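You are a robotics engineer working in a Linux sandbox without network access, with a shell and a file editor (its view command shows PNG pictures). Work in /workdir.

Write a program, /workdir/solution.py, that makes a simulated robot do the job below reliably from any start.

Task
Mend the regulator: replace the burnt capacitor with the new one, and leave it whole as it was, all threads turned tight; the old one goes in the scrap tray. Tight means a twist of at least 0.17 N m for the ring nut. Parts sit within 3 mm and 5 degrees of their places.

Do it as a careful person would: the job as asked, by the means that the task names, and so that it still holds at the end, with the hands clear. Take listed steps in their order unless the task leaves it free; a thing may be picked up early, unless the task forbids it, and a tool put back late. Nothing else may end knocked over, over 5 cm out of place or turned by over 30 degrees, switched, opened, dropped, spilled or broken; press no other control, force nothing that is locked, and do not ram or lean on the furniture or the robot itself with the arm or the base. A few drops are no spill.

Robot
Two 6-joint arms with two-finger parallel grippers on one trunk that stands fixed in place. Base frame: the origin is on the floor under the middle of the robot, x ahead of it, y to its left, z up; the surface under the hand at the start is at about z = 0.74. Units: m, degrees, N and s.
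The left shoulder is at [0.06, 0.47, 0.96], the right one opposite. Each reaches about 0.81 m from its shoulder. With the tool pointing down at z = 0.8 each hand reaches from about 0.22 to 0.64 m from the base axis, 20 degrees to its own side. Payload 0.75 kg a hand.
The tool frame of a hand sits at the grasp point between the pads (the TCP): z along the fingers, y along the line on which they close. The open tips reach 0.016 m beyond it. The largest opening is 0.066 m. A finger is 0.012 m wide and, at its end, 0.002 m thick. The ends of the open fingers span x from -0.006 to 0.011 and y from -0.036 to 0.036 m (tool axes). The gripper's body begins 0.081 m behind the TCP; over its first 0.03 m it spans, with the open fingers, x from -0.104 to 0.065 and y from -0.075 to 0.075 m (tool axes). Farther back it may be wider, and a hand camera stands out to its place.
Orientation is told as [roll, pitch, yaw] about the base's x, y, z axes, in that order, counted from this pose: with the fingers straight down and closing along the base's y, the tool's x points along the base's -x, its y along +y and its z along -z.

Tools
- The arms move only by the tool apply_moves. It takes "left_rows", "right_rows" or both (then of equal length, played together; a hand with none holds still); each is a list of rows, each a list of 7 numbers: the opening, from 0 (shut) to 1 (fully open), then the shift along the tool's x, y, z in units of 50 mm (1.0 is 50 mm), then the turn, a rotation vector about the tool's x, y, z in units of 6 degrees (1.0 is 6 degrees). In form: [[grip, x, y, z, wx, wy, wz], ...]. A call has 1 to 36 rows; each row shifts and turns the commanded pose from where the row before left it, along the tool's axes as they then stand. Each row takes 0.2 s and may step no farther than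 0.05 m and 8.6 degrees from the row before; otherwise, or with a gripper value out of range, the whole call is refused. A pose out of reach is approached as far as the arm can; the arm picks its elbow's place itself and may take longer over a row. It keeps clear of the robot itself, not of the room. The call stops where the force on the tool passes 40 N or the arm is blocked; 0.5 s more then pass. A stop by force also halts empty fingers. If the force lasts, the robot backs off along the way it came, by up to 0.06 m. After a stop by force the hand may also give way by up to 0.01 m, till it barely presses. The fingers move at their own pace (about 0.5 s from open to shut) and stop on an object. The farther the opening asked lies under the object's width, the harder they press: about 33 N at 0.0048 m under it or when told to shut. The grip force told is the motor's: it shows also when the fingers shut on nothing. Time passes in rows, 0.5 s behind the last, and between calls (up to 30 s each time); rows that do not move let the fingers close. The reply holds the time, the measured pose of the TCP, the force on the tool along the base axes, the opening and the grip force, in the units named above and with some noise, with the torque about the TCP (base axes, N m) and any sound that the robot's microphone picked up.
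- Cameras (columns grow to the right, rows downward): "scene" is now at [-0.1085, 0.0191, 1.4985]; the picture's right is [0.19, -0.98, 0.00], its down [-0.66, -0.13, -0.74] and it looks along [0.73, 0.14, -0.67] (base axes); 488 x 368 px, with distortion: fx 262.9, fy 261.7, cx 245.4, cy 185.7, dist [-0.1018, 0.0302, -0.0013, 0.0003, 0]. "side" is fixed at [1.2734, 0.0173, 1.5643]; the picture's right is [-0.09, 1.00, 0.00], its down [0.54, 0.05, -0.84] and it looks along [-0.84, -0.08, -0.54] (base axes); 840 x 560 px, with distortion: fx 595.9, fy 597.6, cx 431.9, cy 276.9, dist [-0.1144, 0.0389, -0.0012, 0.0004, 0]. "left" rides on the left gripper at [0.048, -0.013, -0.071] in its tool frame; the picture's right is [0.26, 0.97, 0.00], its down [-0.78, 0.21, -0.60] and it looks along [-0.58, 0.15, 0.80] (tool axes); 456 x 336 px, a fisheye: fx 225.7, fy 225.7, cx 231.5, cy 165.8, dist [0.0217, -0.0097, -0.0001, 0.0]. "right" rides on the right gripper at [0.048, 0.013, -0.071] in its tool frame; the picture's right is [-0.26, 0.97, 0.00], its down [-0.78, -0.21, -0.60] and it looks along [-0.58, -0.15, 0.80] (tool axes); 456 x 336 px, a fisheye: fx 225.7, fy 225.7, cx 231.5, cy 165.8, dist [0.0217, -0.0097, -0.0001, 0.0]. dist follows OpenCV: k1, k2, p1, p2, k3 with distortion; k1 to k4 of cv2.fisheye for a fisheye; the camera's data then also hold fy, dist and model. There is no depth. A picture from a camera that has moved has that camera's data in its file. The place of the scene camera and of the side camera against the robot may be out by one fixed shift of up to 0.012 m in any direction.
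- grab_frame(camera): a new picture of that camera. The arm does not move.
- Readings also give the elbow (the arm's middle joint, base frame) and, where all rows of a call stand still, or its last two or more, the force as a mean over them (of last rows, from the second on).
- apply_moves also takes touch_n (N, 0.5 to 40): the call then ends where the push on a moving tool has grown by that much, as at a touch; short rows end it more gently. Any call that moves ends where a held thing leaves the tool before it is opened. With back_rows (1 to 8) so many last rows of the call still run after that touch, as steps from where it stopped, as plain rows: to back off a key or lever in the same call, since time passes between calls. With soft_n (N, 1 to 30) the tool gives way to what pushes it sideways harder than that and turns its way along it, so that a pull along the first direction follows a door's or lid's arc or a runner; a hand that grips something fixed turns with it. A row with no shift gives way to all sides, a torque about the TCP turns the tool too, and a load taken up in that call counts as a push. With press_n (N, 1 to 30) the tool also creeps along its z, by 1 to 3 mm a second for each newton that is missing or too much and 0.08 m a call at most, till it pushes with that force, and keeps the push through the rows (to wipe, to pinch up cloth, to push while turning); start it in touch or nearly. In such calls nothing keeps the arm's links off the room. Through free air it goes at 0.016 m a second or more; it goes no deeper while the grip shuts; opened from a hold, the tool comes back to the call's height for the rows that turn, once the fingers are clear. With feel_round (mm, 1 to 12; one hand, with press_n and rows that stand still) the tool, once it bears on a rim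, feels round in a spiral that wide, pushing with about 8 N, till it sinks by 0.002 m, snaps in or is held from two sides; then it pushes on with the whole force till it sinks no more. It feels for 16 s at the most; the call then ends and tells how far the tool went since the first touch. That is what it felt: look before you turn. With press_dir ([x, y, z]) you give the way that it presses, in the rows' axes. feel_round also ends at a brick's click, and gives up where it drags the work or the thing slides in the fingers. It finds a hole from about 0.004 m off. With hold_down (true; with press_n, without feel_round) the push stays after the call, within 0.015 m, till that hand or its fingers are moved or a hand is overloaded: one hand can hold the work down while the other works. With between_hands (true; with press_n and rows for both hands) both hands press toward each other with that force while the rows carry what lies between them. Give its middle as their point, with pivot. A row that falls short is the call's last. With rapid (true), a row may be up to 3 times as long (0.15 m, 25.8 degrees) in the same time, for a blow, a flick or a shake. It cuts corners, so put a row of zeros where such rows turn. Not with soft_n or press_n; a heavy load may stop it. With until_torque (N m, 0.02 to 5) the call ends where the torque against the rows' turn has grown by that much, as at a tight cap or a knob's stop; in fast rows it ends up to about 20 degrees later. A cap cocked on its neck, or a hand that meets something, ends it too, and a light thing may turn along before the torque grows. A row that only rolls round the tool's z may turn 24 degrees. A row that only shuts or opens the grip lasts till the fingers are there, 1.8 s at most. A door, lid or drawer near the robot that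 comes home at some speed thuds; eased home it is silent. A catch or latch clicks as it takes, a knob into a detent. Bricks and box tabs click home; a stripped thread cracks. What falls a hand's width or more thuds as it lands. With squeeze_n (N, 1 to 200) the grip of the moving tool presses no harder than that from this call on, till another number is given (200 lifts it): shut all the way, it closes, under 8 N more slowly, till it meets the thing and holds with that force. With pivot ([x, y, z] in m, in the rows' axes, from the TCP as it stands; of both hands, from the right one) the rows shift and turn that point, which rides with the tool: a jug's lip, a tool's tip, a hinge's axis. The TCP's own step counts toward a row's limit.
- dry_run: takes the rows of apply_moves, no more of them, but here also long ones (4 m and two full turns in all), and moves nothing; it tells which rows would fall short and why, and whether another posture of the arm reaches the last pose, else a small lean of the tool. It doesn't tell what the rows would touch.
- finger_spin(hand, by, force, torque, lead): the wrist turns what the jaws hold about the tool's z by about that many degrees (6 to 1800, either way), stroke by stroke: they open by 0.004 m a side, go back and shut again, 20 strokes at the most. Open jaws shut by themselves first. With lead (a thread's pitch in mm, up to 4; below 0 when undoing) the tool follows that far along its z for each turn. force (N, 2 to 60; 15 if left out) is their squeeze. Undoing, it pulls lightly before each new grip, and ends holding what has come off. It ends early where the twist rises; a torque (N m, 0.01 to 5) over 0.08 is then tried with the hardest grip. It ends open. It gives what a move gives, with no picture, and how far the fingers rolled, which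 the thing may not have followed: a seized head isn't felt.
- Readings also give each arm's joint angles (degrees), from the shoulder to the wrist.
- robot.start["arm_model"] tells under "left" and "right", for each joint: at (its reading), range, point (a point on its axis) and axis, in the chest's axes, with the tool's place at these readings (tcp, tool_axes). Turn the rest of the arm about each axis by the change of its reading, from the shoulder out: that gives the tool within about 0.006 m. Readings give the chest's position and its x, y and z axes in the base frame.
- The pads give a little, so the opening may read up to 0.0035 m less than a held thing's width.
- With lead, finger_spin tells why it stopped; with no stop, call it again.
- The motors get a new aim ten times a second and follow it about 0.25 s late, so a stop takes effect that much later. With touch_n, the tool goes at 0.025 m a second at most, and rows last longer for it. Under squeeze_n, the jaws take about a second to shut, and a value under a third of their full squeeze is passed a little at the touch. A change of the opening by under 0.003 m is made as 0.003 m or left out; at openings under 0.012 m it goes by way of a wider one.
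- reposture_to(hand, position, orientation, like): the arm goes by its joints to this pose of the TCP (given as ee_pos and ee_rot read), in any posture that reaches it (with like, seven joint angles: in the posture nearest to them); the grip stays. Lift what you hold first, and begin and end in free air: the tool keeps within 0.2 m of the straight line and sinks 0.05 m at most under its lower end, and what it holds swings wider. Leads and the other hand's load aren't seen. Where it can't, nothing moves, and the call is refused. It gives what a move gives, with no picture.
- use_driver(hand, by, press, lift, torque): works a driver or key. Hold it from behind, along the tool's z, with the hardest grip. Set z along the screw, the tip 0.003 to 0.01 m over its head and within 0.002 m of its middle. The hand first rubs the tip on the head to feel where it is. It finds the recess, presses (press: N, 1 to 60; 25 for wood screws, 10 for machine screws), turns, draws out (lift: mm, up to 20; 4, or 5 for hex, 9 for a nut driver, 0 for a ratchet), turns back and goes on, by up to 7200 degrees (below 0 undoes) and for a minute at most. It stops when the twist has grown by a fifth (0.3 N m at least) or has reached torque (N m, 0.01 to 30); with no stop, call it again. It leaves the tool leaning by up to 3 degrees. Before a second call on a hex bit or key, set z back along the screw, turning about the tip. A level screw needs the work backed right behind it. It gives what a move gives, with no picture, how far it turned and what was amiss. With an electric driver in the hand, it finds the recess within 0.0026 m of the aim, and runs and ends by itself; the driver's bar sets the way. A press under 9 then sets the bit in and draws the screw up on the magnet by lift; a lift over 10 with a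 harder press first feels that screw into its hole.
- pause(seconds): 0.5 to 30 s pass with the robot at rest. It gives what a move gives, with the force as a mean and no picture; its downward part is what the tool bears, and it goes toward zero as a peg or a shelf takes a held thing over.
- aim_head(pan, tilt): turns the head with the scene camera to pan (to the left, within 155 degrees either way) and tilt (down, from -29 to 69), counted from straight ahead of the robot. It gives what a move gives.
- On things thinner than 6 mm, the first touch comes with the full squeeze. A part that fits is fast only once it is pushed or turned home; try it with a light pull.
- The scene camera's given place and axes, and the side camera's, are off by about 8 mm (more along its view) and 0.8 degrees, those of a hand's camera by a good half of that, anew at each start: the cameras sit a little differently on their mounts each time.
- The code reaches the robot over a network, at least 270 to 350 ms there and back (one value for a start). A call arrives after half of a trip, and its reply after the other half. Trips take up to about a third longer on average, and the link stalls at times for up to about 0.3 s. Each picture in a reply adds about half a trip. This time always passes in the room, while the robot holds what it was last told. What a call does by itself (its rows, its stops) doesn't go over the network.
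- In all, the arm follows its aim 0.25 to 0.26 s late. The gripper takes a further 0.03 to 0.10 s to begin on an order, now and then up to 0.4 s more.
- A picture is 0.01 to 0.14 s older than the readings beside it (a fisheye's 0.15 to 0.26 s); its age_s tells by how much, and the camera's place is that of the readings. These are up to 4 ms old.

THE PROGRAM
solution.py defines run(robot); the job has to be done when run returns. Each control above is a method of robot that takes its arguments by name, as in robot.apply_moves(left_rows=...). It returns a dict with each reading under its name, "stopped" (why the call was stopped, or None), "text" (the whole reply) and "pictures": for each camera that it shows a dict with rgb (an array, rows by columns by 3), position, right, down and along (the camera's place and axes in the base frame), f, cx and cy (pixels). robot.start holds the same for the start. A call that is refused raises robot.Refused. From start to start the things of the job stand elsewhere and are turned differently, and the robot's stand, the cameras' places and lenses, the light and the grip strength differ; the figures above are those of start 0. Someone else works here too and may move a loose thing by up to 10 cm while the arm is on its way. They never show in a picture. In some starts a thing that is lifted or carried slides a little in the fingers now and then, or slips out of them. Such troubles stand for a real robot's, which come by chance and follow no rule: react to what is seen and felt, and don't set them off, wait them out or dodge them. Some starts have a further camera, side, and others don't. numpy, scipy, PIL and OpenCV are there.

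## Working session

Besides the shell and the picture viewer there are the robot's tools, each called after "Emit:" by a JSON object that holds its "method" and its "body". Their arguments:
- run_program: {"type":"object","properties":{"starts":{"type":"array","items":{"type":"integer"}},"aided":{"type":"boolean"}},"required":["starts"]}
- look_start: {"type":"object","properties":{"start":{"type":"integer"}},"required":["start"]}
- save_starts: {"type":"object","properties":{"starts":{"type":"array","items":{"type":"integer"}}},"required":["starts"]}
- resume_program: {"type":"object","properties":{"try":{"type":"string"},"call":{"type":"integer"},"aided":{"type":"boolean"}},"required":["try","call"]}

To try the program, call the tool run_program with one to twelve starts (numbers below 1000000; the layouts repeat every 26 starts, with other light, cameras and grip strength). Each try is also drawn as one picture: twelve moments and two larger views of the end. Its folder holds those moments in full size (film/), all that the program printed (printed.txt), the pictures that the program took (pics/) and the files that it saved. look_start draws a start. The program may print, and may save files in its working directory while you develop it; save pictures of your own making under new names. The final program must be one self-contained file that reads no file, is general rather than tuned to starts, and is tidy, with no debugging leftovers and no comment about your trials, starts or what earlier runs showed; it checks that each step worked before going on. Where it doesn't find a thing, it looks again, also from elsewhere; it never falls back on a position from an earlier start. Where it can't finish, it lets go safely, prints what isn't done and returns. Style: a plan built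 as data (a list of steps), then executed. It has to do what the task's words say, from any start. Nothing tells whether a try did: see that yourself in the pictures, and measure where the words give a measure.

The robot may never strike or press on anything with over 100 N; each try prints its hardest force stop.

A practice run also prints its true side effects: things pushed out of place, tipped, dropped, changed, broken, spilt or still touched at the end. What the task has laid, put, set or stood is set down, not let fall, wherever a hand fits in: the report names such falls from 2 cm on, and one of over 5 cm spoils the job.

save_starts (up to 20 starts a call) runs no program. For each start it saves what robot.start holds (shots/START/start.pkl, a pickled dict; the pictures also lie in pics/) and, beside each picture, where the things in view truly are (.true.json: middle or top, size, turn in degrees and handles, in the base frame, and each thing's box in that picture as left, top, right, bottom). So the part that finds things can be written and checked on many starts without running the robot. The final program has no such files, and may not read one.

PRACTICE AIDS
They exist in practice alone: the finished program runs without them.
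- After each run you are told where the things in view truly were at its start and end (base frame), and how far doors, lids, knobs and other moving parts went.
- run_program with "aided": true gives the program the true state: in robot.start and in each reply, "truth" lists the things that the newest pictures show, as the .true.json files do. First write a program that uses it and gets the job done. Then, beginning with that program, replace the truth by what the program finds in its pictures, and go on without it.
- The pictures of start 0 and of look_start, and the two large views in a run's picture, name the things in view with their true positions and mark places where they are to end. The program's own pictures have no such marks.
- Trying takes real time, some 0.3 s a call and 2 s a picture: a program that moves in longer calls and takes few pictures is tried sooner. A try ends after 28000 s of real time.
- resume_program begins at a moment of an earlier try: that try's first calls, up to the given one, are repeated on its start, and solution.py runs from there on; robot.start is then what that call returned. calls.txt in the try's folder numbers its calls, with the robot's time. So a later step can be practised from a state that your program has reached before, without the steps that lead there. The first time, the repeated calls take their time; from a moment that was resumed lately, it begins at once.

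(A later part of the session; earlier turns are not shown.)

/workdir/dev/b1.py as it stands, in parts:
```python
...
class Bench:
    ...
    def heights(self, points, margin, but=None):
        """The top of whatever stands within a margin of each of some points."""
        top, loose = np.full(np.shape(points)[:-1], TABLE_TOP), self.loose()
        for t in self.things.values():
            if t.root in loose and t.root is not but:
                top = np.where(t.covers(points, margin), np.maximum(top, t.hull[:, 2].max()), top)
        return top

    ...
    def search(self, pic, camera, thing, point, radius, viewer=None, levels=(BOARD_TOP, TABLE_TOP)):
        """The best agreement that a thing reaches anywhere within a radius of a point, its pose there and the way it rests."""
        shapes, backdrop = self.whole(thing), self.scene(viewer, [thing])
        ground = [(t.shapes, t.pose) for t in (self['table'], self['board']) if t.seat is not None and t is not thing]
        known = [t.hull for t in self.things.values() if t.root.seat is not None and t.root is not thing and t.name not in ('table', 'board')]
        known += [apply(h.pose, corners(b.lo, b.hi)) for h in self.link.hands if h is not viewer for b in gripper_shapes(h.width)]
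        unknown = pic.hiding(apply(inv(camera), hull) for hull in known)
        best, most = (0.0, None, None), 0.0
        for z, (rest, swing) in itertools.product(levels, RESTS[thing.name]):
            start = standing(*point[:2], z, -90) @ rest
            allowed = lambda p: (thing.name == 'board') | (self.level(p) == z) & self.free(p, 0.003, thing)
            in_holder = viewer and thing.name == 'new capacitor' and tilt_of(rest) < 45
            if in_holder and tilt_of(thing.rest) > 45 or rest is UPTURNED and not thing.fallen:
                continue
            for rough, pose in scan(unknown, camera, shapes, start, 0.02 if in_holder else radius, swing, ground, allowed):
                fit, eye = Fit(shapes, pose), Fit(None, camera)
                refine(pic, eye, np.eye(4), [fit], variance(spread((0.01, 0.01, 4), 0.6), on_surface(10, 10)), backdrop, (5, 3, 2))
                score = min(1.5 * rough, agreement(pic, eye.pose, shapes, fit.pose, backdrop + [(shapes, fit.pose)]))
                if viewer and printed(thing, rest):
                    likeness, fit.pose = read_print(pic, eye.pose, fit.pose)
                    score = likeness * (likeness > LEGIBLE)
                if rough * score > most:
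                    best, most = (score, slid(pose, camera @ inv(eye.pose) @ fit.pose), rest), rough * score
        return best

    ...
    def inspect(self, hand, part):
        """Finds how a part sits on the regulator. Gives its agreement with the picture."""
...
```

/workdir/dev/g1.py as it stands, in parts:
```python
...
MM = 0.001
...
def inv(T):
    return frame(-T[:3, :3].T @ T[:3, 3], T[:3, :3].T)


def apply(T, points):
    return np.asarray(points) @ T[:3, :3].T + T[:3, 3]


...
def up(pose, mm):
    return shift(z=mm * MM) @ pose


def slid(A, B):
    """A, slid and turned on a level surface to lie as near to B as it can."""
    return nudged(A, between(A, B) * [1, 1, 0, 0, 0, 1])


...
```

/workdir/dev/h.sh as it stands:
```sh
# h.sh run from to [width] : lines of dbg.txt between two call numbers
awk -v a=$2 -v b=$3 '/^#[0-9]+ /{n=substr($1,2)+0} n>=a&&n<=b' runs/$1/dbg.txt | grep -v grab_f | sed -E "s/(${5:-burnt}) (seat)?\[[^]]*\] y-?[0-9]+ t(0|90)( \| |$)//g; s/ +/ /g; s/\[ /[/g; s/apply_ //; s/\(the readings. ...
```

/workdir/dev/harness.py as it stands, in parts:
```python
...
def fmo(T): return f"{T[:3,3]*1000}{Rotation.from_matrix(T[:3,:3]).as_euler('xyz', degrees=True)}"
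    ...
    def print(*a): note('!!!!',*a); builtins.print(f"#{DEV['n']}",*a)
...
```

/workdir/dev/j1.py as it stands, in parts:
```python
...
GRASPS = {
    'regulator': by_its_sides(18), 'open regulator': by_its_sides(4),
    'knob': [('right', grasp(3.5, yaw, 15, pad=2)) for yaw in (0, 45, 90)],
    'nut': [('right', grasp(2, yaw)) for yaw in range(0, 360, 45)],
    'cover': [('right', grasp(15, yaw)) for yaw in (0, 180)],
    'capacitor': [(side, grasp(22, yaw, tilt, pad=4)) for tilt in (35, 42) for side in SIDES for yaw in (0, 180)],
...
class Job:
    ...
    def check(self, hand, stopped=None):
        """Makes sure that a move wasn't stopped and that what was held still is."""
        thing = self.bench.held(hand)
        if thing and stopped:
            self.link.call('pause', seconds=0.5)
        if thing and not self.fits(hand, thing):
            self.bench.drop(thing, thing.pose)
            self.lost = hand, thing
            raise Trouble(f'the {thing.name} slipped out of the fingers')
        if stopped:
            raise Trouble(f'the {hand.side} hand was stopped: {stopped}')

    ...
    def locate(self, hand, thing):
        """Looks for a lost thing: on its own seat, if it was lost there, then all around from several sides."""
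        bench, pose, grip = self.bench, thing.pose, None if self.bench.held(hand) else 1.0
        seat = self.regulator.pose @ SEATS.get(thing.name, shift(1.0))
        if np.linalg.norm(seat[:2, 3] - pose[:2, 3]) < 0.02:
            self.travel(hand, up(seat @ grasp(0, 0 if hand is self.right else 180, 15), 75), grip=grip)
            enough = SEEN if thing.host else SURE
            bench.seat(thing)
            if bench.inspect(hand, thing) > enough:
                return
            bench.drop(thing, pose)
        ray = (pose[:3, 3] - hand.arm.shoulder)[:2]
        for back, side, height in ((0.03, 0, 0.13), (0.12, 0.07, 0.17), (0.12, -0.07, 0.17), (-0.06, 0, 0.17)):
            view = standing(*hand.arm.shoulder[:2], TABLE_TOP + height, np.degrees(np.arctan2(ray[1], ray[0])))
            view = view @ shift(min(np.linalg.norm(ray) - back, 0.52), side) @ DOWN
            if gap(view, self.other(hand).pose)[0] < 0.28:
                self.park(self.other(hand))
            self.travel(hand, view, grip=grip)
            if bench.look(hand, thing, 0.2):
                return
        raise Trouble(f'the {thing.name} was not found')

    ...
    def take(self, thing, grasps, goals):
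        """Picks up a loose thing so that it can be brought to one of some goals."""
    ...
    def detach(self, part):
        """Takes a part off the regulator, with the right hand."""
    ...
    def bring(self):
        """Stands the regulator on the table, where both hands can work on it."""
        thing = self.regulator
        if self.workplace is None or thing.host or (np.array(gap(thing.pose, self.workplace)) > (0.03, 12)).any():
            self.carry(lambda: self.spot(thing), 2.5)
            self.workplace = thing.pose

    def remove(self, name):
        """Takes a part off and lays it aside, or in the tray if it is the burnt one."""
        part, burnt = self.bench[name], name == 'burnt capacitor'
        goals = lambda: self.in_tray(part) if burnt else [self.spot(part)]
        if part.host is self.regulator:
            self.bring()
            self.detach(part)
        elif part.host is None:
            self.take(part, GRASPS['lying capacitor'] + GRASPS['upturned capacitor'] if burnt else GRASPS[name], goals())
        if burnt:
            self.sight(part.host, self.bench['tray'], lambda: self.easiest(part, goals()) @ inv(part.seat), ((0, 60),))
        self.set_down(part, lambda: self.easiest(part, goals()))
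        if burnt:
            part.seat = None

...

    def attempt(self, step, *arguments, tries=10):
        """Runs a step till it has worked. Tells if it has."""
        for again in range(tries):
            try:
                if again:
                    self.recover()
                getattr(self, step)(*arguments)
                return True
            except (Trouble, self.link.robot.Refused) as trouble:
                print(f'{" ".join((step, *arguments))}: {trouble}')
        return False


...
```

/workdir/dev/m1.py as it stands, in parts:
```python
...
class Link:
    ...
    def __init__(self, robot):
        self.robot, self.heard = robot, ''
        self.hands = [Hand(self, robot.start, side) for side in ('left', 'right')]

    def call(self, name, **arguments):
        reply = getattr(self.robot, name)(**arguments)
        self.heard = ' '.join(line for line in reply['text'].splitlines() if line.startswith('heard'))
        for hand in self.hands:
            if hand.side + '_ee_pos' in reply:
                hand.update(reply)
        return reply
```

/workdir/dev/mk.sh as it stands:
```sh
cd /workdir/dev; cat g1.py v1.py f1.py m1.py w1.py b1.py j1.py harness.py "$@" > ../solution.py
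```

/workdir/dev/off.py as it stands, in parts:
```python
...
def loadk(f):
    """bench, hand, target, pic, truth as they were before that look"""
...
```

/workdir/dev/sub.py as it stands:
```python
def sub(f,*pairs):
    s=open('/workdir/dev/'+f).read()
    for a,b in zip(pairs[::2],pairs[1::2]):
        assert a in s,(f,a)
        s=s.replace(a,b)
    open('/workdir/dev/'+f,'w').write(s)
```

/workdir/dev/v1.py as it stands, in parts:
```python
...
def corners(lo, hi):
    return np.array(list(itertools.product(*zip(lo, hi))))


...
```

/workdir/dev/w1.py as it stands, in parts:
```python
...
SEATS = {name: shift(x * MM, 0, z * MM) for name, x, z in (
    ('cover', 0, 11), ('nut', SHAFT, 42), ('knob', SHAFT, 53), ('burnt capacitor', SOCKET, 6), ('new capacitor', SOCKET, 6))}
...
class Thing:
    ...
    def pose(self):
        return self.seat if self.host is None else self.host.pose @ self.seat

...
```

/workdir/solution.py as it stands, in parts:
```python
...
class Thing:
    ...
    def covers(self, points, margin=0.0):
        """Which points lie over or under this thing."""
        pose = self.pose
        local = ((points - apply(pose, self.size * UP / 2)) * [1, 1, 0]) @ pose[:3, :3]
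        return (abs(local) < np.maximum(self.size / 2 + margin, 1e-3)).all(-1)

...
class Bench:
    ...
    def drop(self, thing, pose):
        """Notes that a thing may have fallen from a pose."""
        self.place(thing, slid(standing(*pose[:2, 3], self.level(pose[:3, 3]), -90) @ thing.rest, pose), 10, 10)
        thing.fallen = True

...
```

```bash
cd /workdir; grep -H '!!!!' runs/0{2[5-9],3[0-8]}_*/dbg.txt | grep -v mended | sed 's/runs.//; s/.dbg.txt:!!!!//' | uniq -c | cut -c1-150; ls -d runs/0{2[5-9],3[0-8]}_* | wc -l
```

```text
      1 029_start1 refit knob: the knob has been moved
      7 029_start8 bring: the board is not where it was
      1 029_start8 Not done: bring, remove knob, remove nut, remove cover, remove burnt capacitor, refit new capacitor, refit cover, refit nut, refit 
      1 030_start0 refit cover: the cover has been moved
      1 030_start4 refit knob: the knob has been moved
      1 031_start13 refit nut: the regulator did not stay in place
      1 031_start14 refit new capacitor: the new capacitor does not go home
      1 031_start15 refit new capacitor: the new capacitor has been moved
      6 031_start15 refit new capacitor: the new capacitor does not go home
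      3 031_start15 let_go: the new capacitor did not come down where it should
      1 031_start15 Not done: refit new capacitor, refit cover, refit nut, refit knob, replace, withdraw
      7 031_start17 refit new capacitor: the new capacitor does not go home
      1 031_start17 Not done: refit new capacitor, refit cover, refit nut, refit knob, replace, withdraw
      1 031_start18 refit nut: the regulator did not stay in place
      1 031_start20 refit new capacitor: the new capacitor has been moved
      1 031_start20 refit new capacitor: the new capacitor does not go home
      1 031_start20 refit new capacitor: the right hand was stopped: stopped in row 14 (right hand): the force on the tool passed its limit at 40 N (t
      1 031_start20 refit new capacitor: the right hand was stopped: stopped in row 12 (right hand): the force on the tool passed its limit at 40 N (t
      3 031_start20 refit new capacitor: the new capacitor does not go home
      1 031_start20 let_go: the new capacitor did not come down where it should
      1 031_start20 Not done: refit new capacitor, refit cover, refit nut, refit knob, replace, withdraw
      1 031_start21 refit nut: the regulator did not stay in place
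      1 031_start5 refit new capacitor: the new capacitor has been moved
      6 031_start5 refit new capacitor: the new capacitor does not go home
      3 031_start5 let_go: the new capacitor did not come down where it should
      1 031_start5 Not done: refit new capacitor, refit cover, refit nut, refit knob, replace, withdraw
      1 032_start15 refit new capacitor: the new capacitor has been moved
      1 032_start24 refit cover: the cover has been moved
      1 032_start24 refit nut: the nut does not go home
      1 032_start24 refit nut: the nut slipped out of the fingers
      1 032_start24 refit nut: the right hand was stopped: stopped in row 8 (right hand): the held thing left the tool; the commanded pose is now the 
      1 032_start5 refit new capacitor: the fingers missed the new capacitor
      1 032_start5 refit new capacitor: the regulator is not where it was
      8 032_start5 refit new capacitor: the regulator was not found
      1 032_start5 Not done: refit new capacitor, refit cover, refit nut, fasten, refit knob, replace, withdraw
      1 034_start27 refit cover: the cover does not go home
      3 034_start29 refit cover: the cover does not go home
      1 034_start31 refit knob: the knob sits awry
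      2 034_start31 refit knob: the regulator is not where it was
      1 034_start31 refit knob: the regulator was not found
      1 034_start31 refit knob: the regulator is not where it was
      1 034_start31 refit knob: the regulator was not found
      1 034_start31 refit knob: the regulator is not where it was
      1 034_start31 refit knob: the left hand was stopped: stopped in row 16 (left hand): the force on the tool passed its limit at 40 N (the readings
      1 034_start31 refit knob: the left hand was stopped: stopped in row 8 (left hand): the force on the tool passed its limit at 86 N (the readings 
      1 034_start31 refit knob: the left hand was stopped: stopped in row 10 (left hand): the arm was blocked (hand on the other arm); the commanded p
      1 034_start31 let_go: the right hand was stopped: stopped in row 36 (right hand): the force on the tool passed its limit at 40 N (the readings a
      1 034_start31 let_go: the right hand was stopped: stopped in row 4 (right hand): the force on the tool passed its limit at 55 N (the readings ar
      1 034_start31 let_go: the right hand was stopped: stopped in row 4 (right hand): the force on the tool passed its limit at 42 N (the readings ar
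      1 034_start31 Not done: refit knob, replace, withdraw
      1 034_start33 refit new capacitor: the new capacitor does not go home
      3 034_start34 refit new capacitor: the new capacitor does not go home
      1 034_start36 refit nut: the nut has been moved
      1 034_start5 bring: the regulator slipped out of the fingers
54
```

```bash
cd /workdir; sh dev/h.sh 041_start46 222 240 230 'cover|knob|nut|new c'; sh dev/h.sh 041_start48 232 247 230 'cover|knob|nut|new c'; sh dev/h.sh 041_start47 485 500 230 'burnt'
```

```text
#222 t=428.0 R4 [308.7 -18.5 776.4][-0.3 35. -92.3] F[8.5 8.7 -7.1] T[-5 18 22] w54.0 g0 
#223 t=429.6 R4 [310.4 -18. 777.6][0. 34.8 -92.2] F[-0.3 -2.2 -7.5] T[6 8 -7] w54.0 g0 
#224 t=431.4 R1 [310.4 -17.9 778. ][0.1 34.7 -91.9] F[1.8 1.6 -1.2] T[-14 -26 -6] w34.9 g33 
#225 t=435.9 R18 [311.2 -15.9 812.3][0.8 35.1 -91.5] F[2.9 2.9 -8. ] T[4 15 -1] w34.9 g32 ['heard: pop']
 T: burnt seat[-3 2 34] y0 t1 | regul [302 -29 740] y-92 t0
 grip burnt capacitor 0.82 moved [-0.3 0.1 -0. 0. 0. 0. ] seat [-7.8 0.1 33.8]
 look right regulator True {'board': 0.62, 'regul': 0.54, 'knob': 0.64, 'new c': 0.54} eps [0.2 -0.1 -0.1 -0.1 0. -0. ] rel [-0.8 -0.2 0.3 0.1 -0.2 0.1] err [7.2 1.1 -0.2]
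#227 t=438.8 R3 [310.3 -16.9 855.4][0.8 34.9 -91.6] F[-0.8 -0.4 -8.7] T[16 -12 -19] w34.9 g33 
#228 t=440.9 R1 [310.2 -16.5 855.9][1. 35. -91.1] F[1. 3.2 0.7] T[-16 9 17] w51.9 g0 
#229 t=442.2 R1 [310.6 -17.4 855.3][0.9 34.8 -91.4] F[-1.4 -2. -1.5] T[14 -18 -22] w0.0 g26 
INJECTED drop
#230 pause t=443.5 seconds=0.5 
!!!! remove burnt capacitor: the burnt capacitor slipped out of the fingers
== checkpoint 230 trouble
#231 t=445.8 L7 [311.8 27.7 796.6][-0.8 48.1 87. ] F[7.1 -7.5 -9.7] T[-22 17 -6] w0.0 g23 
#232 t=448.1 R7 [311.2 -7.4 846.4][0.6 15.8 -91.9] F[-5.5 -10.6 2.6] T[9 5 -4] w65.9 g0 
 T: burnt seat[30 -3 -1] y-171 t180 | regul [302 -29 740] y-92 t0
 search regulator [308.7 -28.6 740. ][0. 0. -92.5] 0.35 0.7s
 look right regulator True {'board': 0.74, 'regul': 0.34, 'cover': 0.42, 'nut': 0.81, 'knob': 0.67, 'new c': 0.49} eps [-0. 0.3 0.1 -0. -0. 0. ] rel [-1.2 -1. 0.1 -0.1 0.1 0.4] err [6.7 0.4 -0.4]
 inspect burnt capacitor 0.12 [0.5 0.1 0.8 0. 0.1 -5.6]
#234 t=452.2 L6 [310.1 29.1 821.5][-1. 48.2 87. ] F[6.4 -7.8 -8.6] T[-20 18 -8] w0.0 g24 
#235 t=457.3 L19 [300.5 379.7 983.4][-0.4 0.4 44.8] F[1.5 -0.9 -7.1] T[-22 -23 7] w65.9 g0 
#236 t=465.0 R34 [296.8 -31.2 866.8][0.5 0.2 61.5] F[1.8 3.6 -6.6] T[22 1 -3] w65.9 g0 
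 T: burnt seat[30 -3 -1] y-171 t180 | regul [302 -29 740] y-92 t0
 search burnt capacitor [433.8 -176.1 740. ][0. 0. -130.5] 0.68 lying 6.7s
 look right burnt capacitor True {'board': 0.73, 'regul': 0.61, 'knob': 0.58, 'burnt': 0.69} eps [0.6 1. -0.2 0.1 0.2 0. ] rel [90.1 -184.5 -82. 28.9 86.6 29.5] err [123.2 -153.9 100. ]
!!!! remove burnt capacitor: no hand can take the burnt capacitor where it lies
== checkpoint 237 trouble
#238 t=479.1 R13 [396.6 -208. 872. ][0.1 -0.3 37.6] F[11.3 9.6 -2.8] T[-12 26 -7] w65.9 g0 
 T: burnt seat[30 -3 -1] y-171 t180 | regul [302 -29 740] y-92 t0
 search burnt capacitor [422.1 -161.5 764. ][0. 0. -90.4] 0.52 lying 5.8s
 look right burnt capacitor True {'regul': 0.62, 'knob': 0.84, 'burnt': 0.55} eps [0.1 0.9 0.2 0.1 0.1 -0.1] rel [-23.8 -19.6 1.9 -41.2 0. -0.1] err [124.1 -142.5 124.6]
!!!! remove burnt capacitor: no hand can take the burnt capacitor where it lies
== checkpoint 239 trouble
#240 t=490.2 R4 [399.5 -198.6 868.1][-0.1 0.4 38.5] F[-8. -6.9 0. ] T[26 -17 -5] w65.9 g0 
#232 t=452.5 R18 [306.8 -20.4 801.2][-0.5 34.3 -88.2] F[1.5 1.6 -8.7] T[5 -25 -27] w34.8 g33 ['heard: pop']
 T: burnt seat[-1 0 22] y1 t1 | regul [309 -31 740] y-88 t0
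 grip burnt capacitor 0.78 moved [0. 0. 0.3 -0. -0. 0. ] seat [-8.9 0. 33.5]
 look right regulator False {'board': 0.67, 'knob': 0.56, 'new c': 0.65} eps [0.5 1. -0. 0.1 -0.1 0.1] rel [0.3 -0.1 0.5 -0.1 0. 0.1] err [0. 3.7 -0.1]
#234 t=454.7 R1 [306.9 -20.2 803. ][-0.5 34.4 -88. ] F[3.9 4.3 -5.4] T[-1 -10 4] w34.8 g33 
#235 t=456.8 R1 [306.6 -18.7 803.8][-0.1 35. -87.4] F[1.1 1.1 1.3] T[-8 12 18] w50.8 g0 
#236 t=458.0 R1 [306.1 -19.7 803.2][-0.3 34.6 -87.3] F[-3.6 -4.2 -0.7] T[10 -24 -25] w0.0 g25 
INJECTED drop
#237 pause t=459.4 seconds=0.5 
!!!! remove burnt capacitor: the burnt capacitor slipped out of the fingers
== checkpoint 237 trouble
#238 t=461.6 R7 [308.5 -19.2 841.3][0.4 35.3 -87.8] F[0.7 3.1 -7.8] T[16 -24 -24] w0.0 g26 
#239 t=463.9 L7 [303.6 31.8 790.6][0.4 47.3 92. ] F[7.2 -7.5 -10.8] T[-25 21 -6] w0.0 g25 
#240 t=468.0 R10 [307.2 -11.6 833.3][-0.3 14.7 -87.8] F[-7.5 -12.1 1.1] T[32 -15 -9] w65.8 g0 
 T: burnt seat[29 0 -1] y180 t180 | regul [309 -30 740] y-88 t0
 search regulator [305.3 -31.4 740. ][0. 0. -88.4] 0.43 0.9s
 look right regulator True {'board': 0.86, 'regul': 0.43, 'cover': 0.41, 'nut': 0.84, 'knob': 0.77, 'new c': 0.52} eps [0.3 -0.1 -0.7 -0.2 -0.1 -0.1] rel [-2.3 3. -0.7 0.1 -0.4 -0.1] err [-3.7 -1.3 -0.4]
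 inspect burnt capacitor 0.14 [0.8 0.1 1.3 0. 0.1 -5.8]
#242 t=472.3 L6 [303.3 33. 814.9][0.8 46.9 92.6] F[4.3 -5.1 -9. ] T[-19 18 -10] w0.0 g26 
#243 t=477.6 L20 [298.3 380.5 980.7][-0.9 0.2 45. ] F[1.8 -0.4 -6.9] T[-22 -25 2] w65.9 g0 
#244 t=485.2 R33 [291. -33.3 871.2][0.1 -0.1 61.2] F[4.9 6.8 -4.9] T[-2 11 -6] w65.8 g0 
 T: burnt seat[29 0 -1] y180 t180 | regul [309 -30 740] y-88 t0
 search burnt capacitor [381.8 -176.9 740. ][0. 0. -98.4] 0.63 lying 6.9s
 look right burnt capacitor True {'board': 0.76, 'tray': 0.58, 'regul': 0.68, 'knob': 0.6, 'burnt': 0.74} eps [-0.7 0.1 -0.3 0.1 0.1 -0.1] rel [97.9 -96. 16.4 8.6 89.9 9.2] err [70. -158. 121.9]
!!!! remove burnt capacitor: no hand can take the burnt capacitor where it lies
== checkpoint 245 trouble
#246 t=499.3 R13 [356.4 -213.8 871.8][0.3 -0.4 41.2] F[9.9 8.2 -2.2] T[-28 14 4] w65.8 g0 
 T: burnt seat[29 0 -1] y180 t180 | regul [309 -30 740] y-88 t0
 search burnt capacitor [478.7 -136.7 764. ][0. 0. -2.] 0.52 lying 5.7s
 look right burnt capacitor True {'board': 0.38, 'tray': 0.42, 'regul': 0.63, 'cover': 0.97, 'nut': 0.75, 'knob': 0.89, 'burnt': 0.99, 'new c': 0.83} eps [-0.4 -0.9 0.9 0.2 0.1 -0.1] rel [-22.8 -63.4 157.9 -96.1 0.2 -0. ] err [186
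!!!! remove burnt capacitor: no hand can take the burnt capacitor where it lies
== checkpoint 247 trouble
#485 t=962.9 L1 [306.5 -28.7 774.1][-0.2 9.9 83.4] F[-1.9 5.4 3.5] T[-4 24 2] w56.7 g33 
#486 t=965.1 L7 [305.7 -28.1 788.8][-0.1 9.7 83.3] F[2.1 -3.3 -10.1] T[-25 -14 6] w56.7 g33 
#487 t=967.0 L5 [350.5 8.2 815.4][0.3 9.2 86.2] F[12.5 -18.1 -8.1] T[27 13 -7] w56.7 g33 
#488 t=968.3 L1 [349.1 6. 819.2][-0. 9.9 86. ] F[9.8 -13.7 -4.2] T[26 8 -8] w66.0 g0 
#489 t=969.7 L1 [349.4 5.4 822.2][-0.1 10.1 86. ] F[1.9 -2.9 -5. ] T[-29 -11 10] w0.0 g26 
INJECTED drop
#490 pause t=971.1 seconds=0.5 
!!!! replace: the regulator slipped out of the fingers
== checkpoint 490 trouble
#491 t=973.4 L7 [348.9 5.1 852.5][0. 10. 85.7] F[1.3 -2.1 -7.6] T[-21 -13 9] w0.0 g26 
#492 t=981.5 L33 [332.7 32.1 869.2][0. -0.1 -58. ] F[7.7 -11.2 -3.7] T[-8 6 6] w66.0 g0 
 T: cover seat[-1 2 -1] y0 t27 | new c seat[0 4 4] y0 t27 | nut seat[0 -7 1] y116 t27 | knob seat[0 -13 0] y-1 t27 | regul [331 6 740] y-91 t27
 search regulator [325.6 10.8 740. ][0. 0. -90.2] 0.35 28.4s
 look left regulator False {'board': 0.48, 'tray': 0.58} eps [-0.1 0.4 0.8 -0.3 0. 0.1] rel [-0.1 -0.1 0.6 0.3 -0.3 0.1] err [18.4 -0.8 -3.1]
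#494 t=1013.6 L9 [348.1 143.3 915. ][-0.1 -0.5 -57.9] F[8.8 -11. -1. ] T[18 4 -7] w66.0 g0 
 T: cover seat[-1 2 -1] y0 t27 | new c seat[0 4 4] y0 t27 | knob seat[0 -13 0] y-1 t27 | regul [331 6 740] y-91 t27
 search regulator [324. 5.4 740. ][0. 0. -92.1] 0.3 11.2s
 look left regulator False {'board': 0.48} eps [0.4 -0.7 -0.7 -0.4 0.1 -0.2] rel [1.4 0.8 -1.2 -0.2 -0.1 -0.3] err [18.4 -0.8 -3.1]
#496 t=1028.5 L11 [224.1 69.4 908.7][0.2 -0. -58.3] F[-4.2 10.3 -0.3] T[-28 1 3] w66.0 g0 
 T: cover seat[-1 2 -1] y0 t27 | new c seat[0 4 4] y0 t27 | knob seat[0 -13 0] y-1 t27 | regul [331 6 740] y-91 t27
 search regulator [338.6 0.2 740. ][0. 0. -90.5] 0.2 12.2s
 look left regulator False {'board': 0.67} eps [-0.2 -0.3 0. -0.3 0.1 -0.1] rel [-0.3 -0.4 0.8 0.2 0. 0.1] err [18.4 -0.8 -3.1]
#498 t=1044.3 L9 [335.9 29.1 908.5][0.2 0.3 -57.8] F[-8.9 14.1 -1. ] T[-18 -25 3] w66.0 g0 
 T: cover seat[-1 2 -1] y0 t27 | new c seat[0 4 4] y0 t27 | nut seat[0 -7 1] y116 t27 | knob seat[0 -13 0] y-1 t27 | regul [331 6 740] y-91 t27
 search regulator [325.3 10.4 740. ][0. 0. 89.8] 0.25 20.0s
 look left regulator False {'board': 0.48, 'tray': 0.57} eps [0.2 0.4 0.8 -0.2 0. 0.1] rel [-0.8 0.2 0.9 0. 0. 0.2] err [18.4 -0.8 -3.1]
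!!!! replace: the regulator was not found
== checkpoint 499 trouble
#500 t=1067.3 L5 [334. 31.2 869. ][-0.1 0.1 -58.2] F[1.4 -0.6 3.9] T[32 8 -2] w66.0 g0 
```

```bash
cd /workdir; grep -n -B8 -A12 'slipped' runs/034_start5/dbg.txt | grep -v grab_f | cut -c1-260 | sed -E 's/ +/ /g'; echo; grep -B14 -A3 'slipped' runs/032_start24/dbg.txt | grep -v grab_f | cut -c1-260| sed -E 's/ +/ /g'; grep -h "grip .* moved" runs/034_*/dbg.txt runs/039_*/dbg.txt runs/041_*/dbg.txt | python -c "
import sys,re,numpy as np
for l in sys.stdin:
    m=re.search(r'grip (.*?) ([\d.-]+) moved \[(.*?)\]',l); v=np.array(m[3].split(),float)
    if abs(v[:3]).max()>3: print(l.strip()[:120])
"
```

```text
25-#12 apply_ t=33.6 L4 [486.5 166.9 845.9][ 0.3 10. 91.6] F[-0.2 -0.9 -7.5] T[ -7 -33 6] w66.0 g0 
26-#13 apply_ t=35.3 L4 [488.2 165.9 849.4][ 0.2 10. 91.2] F[-13.1 7.1 -0.8] T[-14 -30 4] w66.0 g0 
27-#14 apply_ t=38.0 L9 [488.5 166.5 796.7][-0.1 10. 91.1] F[ 2.2 -0.7 3.7] T[24 20 -6] w66.0 g0 
28-#15 apply_ t=39.7 L4 [487.4 165.4 796.9][ 0. 9.9 91.2] F[-8.5 5.9 -1.2] T[-18 -28 5] w66.0 g0 
29-#16 apply_ t=41.4 L1 [487.2 165.4 797.2][ 0. 9.7 91.2] F[-0.9 1.3 0.7] T[-18 30 -7] w56.8 g33 
30-#17 apply_ t=43.8 L7 [486.7 164.9 811.5][ 0.3 9.6 91.2] F[ 1.5 -1.4 -10.2] T[-23 -26 9] w56.8 g34 
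31-#18 apply_ t=46.3 L17 [444.3 120.9 854.2][-0.1 9.3 90.2] F[ 5.1 -3.8 1.1] T[ 2 20 1] w0.0 g26 STOP stopped in row 6 (left hand): the held thing left the tool; the commanded pose is now the measured o ['stopped in row 6 (left hand): the held thing left t
32-#19 pause t=47.6 seconds=0.5 
33:!!!! bring: the regulator slipped out of the fingers
34-== checkpoint 19 trouble
35-#20 apply_ t=49.9 L7 [443.9 120. 885.9][-0.1 9.6 90. ] F[ 0.1 -0.5 -8.1] T[-23 -21 4] w0.0 g26 
36-#21 apply_ t=57.4 L31 [422.1 141.9 870.5][ 0.1 0.1 -41.6] F[ 8.5 -8. -3.2] T[-5 10 4] w65.9 g0 
38- T: cover seat[0 0 0] y0 t0 | new c [477 25 766] y-90 t0 | nut seat[ 0 -1 0] y0 t0 | knob seat[ 0 -1 0] y0 t0 | regul [490 166 764] y-89 t0
39- search regulator [485.4 167.1 764. ][ 0. 0. -89.] 0.85 34.9s
40- look left regulator True {'board': 0.5, 'tray': 0.88, 'regul': 0.84, 'new c': 0.71} eps [ 0.5 -0.1 0.4 -0.2 0. -0. ] rel [ 44.7 -41.8 0.6 -0.2 -0.3 -1.6] err [-4.6 0.9 0.1]
41-#23 apply_ t=95.0 L31 [483.5 172.9 895.7][ 0.1 10. 90.2] F[-0.2 -0.4 -7.1] T[ 6 -17 0] w65.9 g0 
43- T: cover seat[0 0 0] y0 t0 | new c [477 25 766] y-90 t0 | knob seat[ 0 -1 0] y0 t0 | regul [490 166 764] y-89 t0
44- look left regulator True {'board': 0.7, 'regul': 0.93} eps [ 0.1 0.3 -0.1 0. 0. 0. ] rel [-1.1 -0.6 -0.7 -0.1 0.2 0. ] err [-4.3 0.3 -0.1]
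45-#25 apply_ t=98.0 L5 [486.7 168.3 848.9][ 0.1 10.3 91.2] F[ 2.2 -1.9 5.1] T[ 29 25 -11] w65.9 g0 

 T: cover seat[0 1 0] y0 t0 | new c seat[ 1 1 -1] y0 t0 | nut seat[ 0 4 21] y163 t0 | knob [ 295 -145 740] y-91 t0 | burnt [ 435 -116 768] y-121 t90 | regul [307 -39 740] y-93 t0
 grip nut 0.39 moved [ 1.2 0.2 1.9 0. -0. -0. ] seat [ 4. 0.2 19.5]
 look right regulator True {'board': 0.46, 'tray': 0.47, 'regul': 0.65, 'knob': 0.67} eps [ 0.4 0.4 0.2 0.1 0.2 -0.2] rel [ 0.1 3.8 0.1 -0.3 0.1 0.4] err [-0. 2.6 1.2]
#324 apply_ t=666.8 R4 [310.4 -64.1 825.5][-0.1 -0.4 38.8] F[ 8.4 13. -4.2] T[-17 17 6] w23.4 g33 
#325 apply_ t=668.5 R4 [309.2 -64. 826.1][-0.1 -0.5 38.3] F[ 8.7 12.9 -4.7] T[-14 15 1] w23.4 g33 
#326 apply_ t=670.9 R7 [308.5 -62.6 816.7][ 0. -1. 37.8] F[1.4 2.2 4.9] T[-22 10 4] w23.4 g33 
#327 apply_ t=672.6 R4 [308.7 -63.5 816.3][-0.1 -0.8 38.4] F[-6.5 -7.9 1.7] T[ 15 -20 5] w23.4 g33 
#328 apply_ t=674.3 R4 [308.7 -63.4 816.2][-0.1 -0.8 38.4] F[-3.4 -5.3 3.3] T[-15 -3 4] w23.4 g33 
#329 apply_ t=676.7 R7 [308.9 -63.5 814.9][ 0.1 -0.8 38.4] F[-0.9 -0.5 11.5] T[-19 25 -6] w23.4 g33 
!!!! refit nut: the nut does not go home
== checkpoint 329 trouble
#330 apply_ t=678.8 R7 [310.6 -62.1 842. ][ 0.4 -1.6 38.2] F[2.3 4.8 0.5] T[-24 15 1] w0.0 g26 STOP stopped in row 5 (right hand): the held thing left the tool; the commanded pose is now the measured ['stopped in row 5 (right hand): the held thing left th
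#331 pause t=680.2 seconds=0.5 
!!!! refit nut: the nut slipped out of the fingers
== checkpoint 331 trouble
#332 apply_ t=682.5 L7 [309.8 23. 825. ][ 1. 48.5 90.3] F[ 6.9 -8.3 -8.1] T[ 1 1 -17] w0.0 g26 
#333 apply_ t=690.1 R29 [306.6 -70.3 873.4][ 0.1 15.2 -91.8] F[ 8.7 11.3 -2.8] T[-14 20 3] w65.9 g0 
grip new capacitor 0.63 moved [-2.6  0.   4.4 -0.  -0.1  0. ] seat [-10.9   0.   39.3]
grip cover 0.45 moved [-1.4  0.9  3.4  0.4  2.3 -0. ] seat [ 0.3 -0.3 34.5]
grip knob 0.56 moved [ -1.4   0.   -4.2   0.  -14.9  -0. ] seat [-2.8 -0.3 16.4]
grip knob 0.5 moved [ 7.4  0.3 -6.3  0.1 -5.8  0. ] seat [4.8 0.  9.9]
grip cover 0.76 moved [ 0.4 -0.   4.8  0.1  0.3 -0. ] seat [ 1.9 -0.  34.3]
grip new capacitor 0.56 moved [-2.6  0.   4.5 -0.   0.6  0. ] seat [-10.1  -0.   38.2]
grip cover 0.83 moved [ 0.3 -0.1  3.4 -0.2  0.1  0. ] seat [ 1.6 -0.1 34. ]
grip cover 0.37 moved [ 0.7  0.1 -3.2  0.1 -0.3 -0. ] seat [ 0.8  0.1 28.8]
grip regulator 0.74 moved [-4.1 -0.  17.8 -0.2  0.1  0. ] seat [-8.9 -0.  52.2]
```

```bash
cd /workdir/dev; mkdir -p bak041; cp g1.py v1.py f1.py m1.py w1.py b1.py j1.py bak041/; python - <<'E'
from sub import sub
sub('m1.py', """        self.robot, self.heard = robot, ''
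""", """        self.robot, self.heard, self.time = robot, '', 0.0
""", """        reply = getattr(self.robot, name)(**arguments)
""", """        reply = getattr(self.robot, name)(**arguments)
        self.time = reply.get('time_s', self.time)
""")
sub('j1.py', '''    def attempt(self, step, *arguments, tries=10):
        """Runs a step till it has worked. Tells if it has."""
        for again in range(tries):
            try:''', '''    def attempt(self, step, *arguments, tries=10, seconds=600):
        """Runs a step till it has worked, or the tries or the time are used up. Tells if it has worked."""
        end = self.link.time + seconds
        for again in itertools.takewhile(lambda _: self.link.time < end, range(tries)):
            try:''',
"""            if bench.inspect(hand, thing) > enough:
""", """            if bench.inspect(hand, thing) > enough and (thing.seat - SEATS[thing.name])[2, 3] > -0.002:
""")
sub('b1.py', """                if rough * score > most:
                    best, most = (score, slid(pose, camera @ inv(eye.pose) @ fit.pose), rest), rough * score
""", """                pose = slid(pose, camera @ inv(eye.pose) @ fit.pose)
                core = apply(pose, corners(thing.size * [-0.35, -0.35, 0.15], thing.size * [0.35, 0.35, 0.85]))
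                if rough * score > most and (thing.name == 'board' or self.heights(core, 0, thing).max() < z + MM):
                    best, most = (score, pose, rest), rough * score
""")
E
cd ..; cat > dev/t47.py <<'E'
exec(open('/workdir/dev/off.py').read())
for f in ('041_start46/k_237','041_start46/k_239','041_start48/k_245','041_start48/k_247','039_start40/k_255','039_start41/k_241'):
    b,hand,t,pic,tp=loadk(f'/workdir/runs/{f}.pkl'); t.fallen=True
    r=b.search(pic,hand.pose@hand.mount,t,t.pose[:3,3],0.2,hand); print(f,r[0],r[1] is not None and fmo(r[1]))
E
python dev/t47.py
```

```text
041_start46/k_237 0.1560811512877813 [365.8  95.5 771. ][180.    0.  172.8]
041_start46/k_239 0.25162835226211955 [ 511.  -226.6  749. ][-95.7 -90.    0. ]
041_start48/k_245 0.24890654931594752 [ 368.7 -164.3  795. ][180.    0.   91.9]
041_start48/k_247 0.2388205455091244 [ 482.8 -224.9  749. ][-96.5 -90.    0. ]
039_start40/k_255 0.5395288100931064 [451.9  60.1 771. ][180.    0.   83.5]
039_start41/k_241 0.817234567116522 [374.8 -41.2 749. ][-98.8 -90.    0. ]<sys>:0: UserWarning: Gimbal lock detected. Setting third angle to zero since it is not possible to uniquely determine all angles.
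```

```bash
cd /workdir/dev; python - <<'E'
from sub import sub
sub('j1.py', """            self.bench.drop(thing, thing.pose)
            self.lost = hand, thing
            raise""", """            scrapped = thing.name == 'burnt capacitor' and self.bench['tray'].covers(thing.hull).all()
            self.bench.drop(thing, thing.pose)
            thing.seat, self.lost = (None, None) if scrapped else (thing.seat, (hand, thing))
            raise""",
"""        if part.host is self.regulator:
            self.bring()
            self.detach(part)
        elif part.host is None:
            self.take(part, GRASPS['lying""", """        if part.seat is None:
            return
        if part.host is self.regulator:
            self.bring()
            self.detach(part)
        elif part.host is None:
            self.take(part, GRASPS['lying""")
E
cd ..; sh dev/mk.sh; python -c "import ast;ast.parse(open('solution.py').read())"
```

```text
(no output)
```

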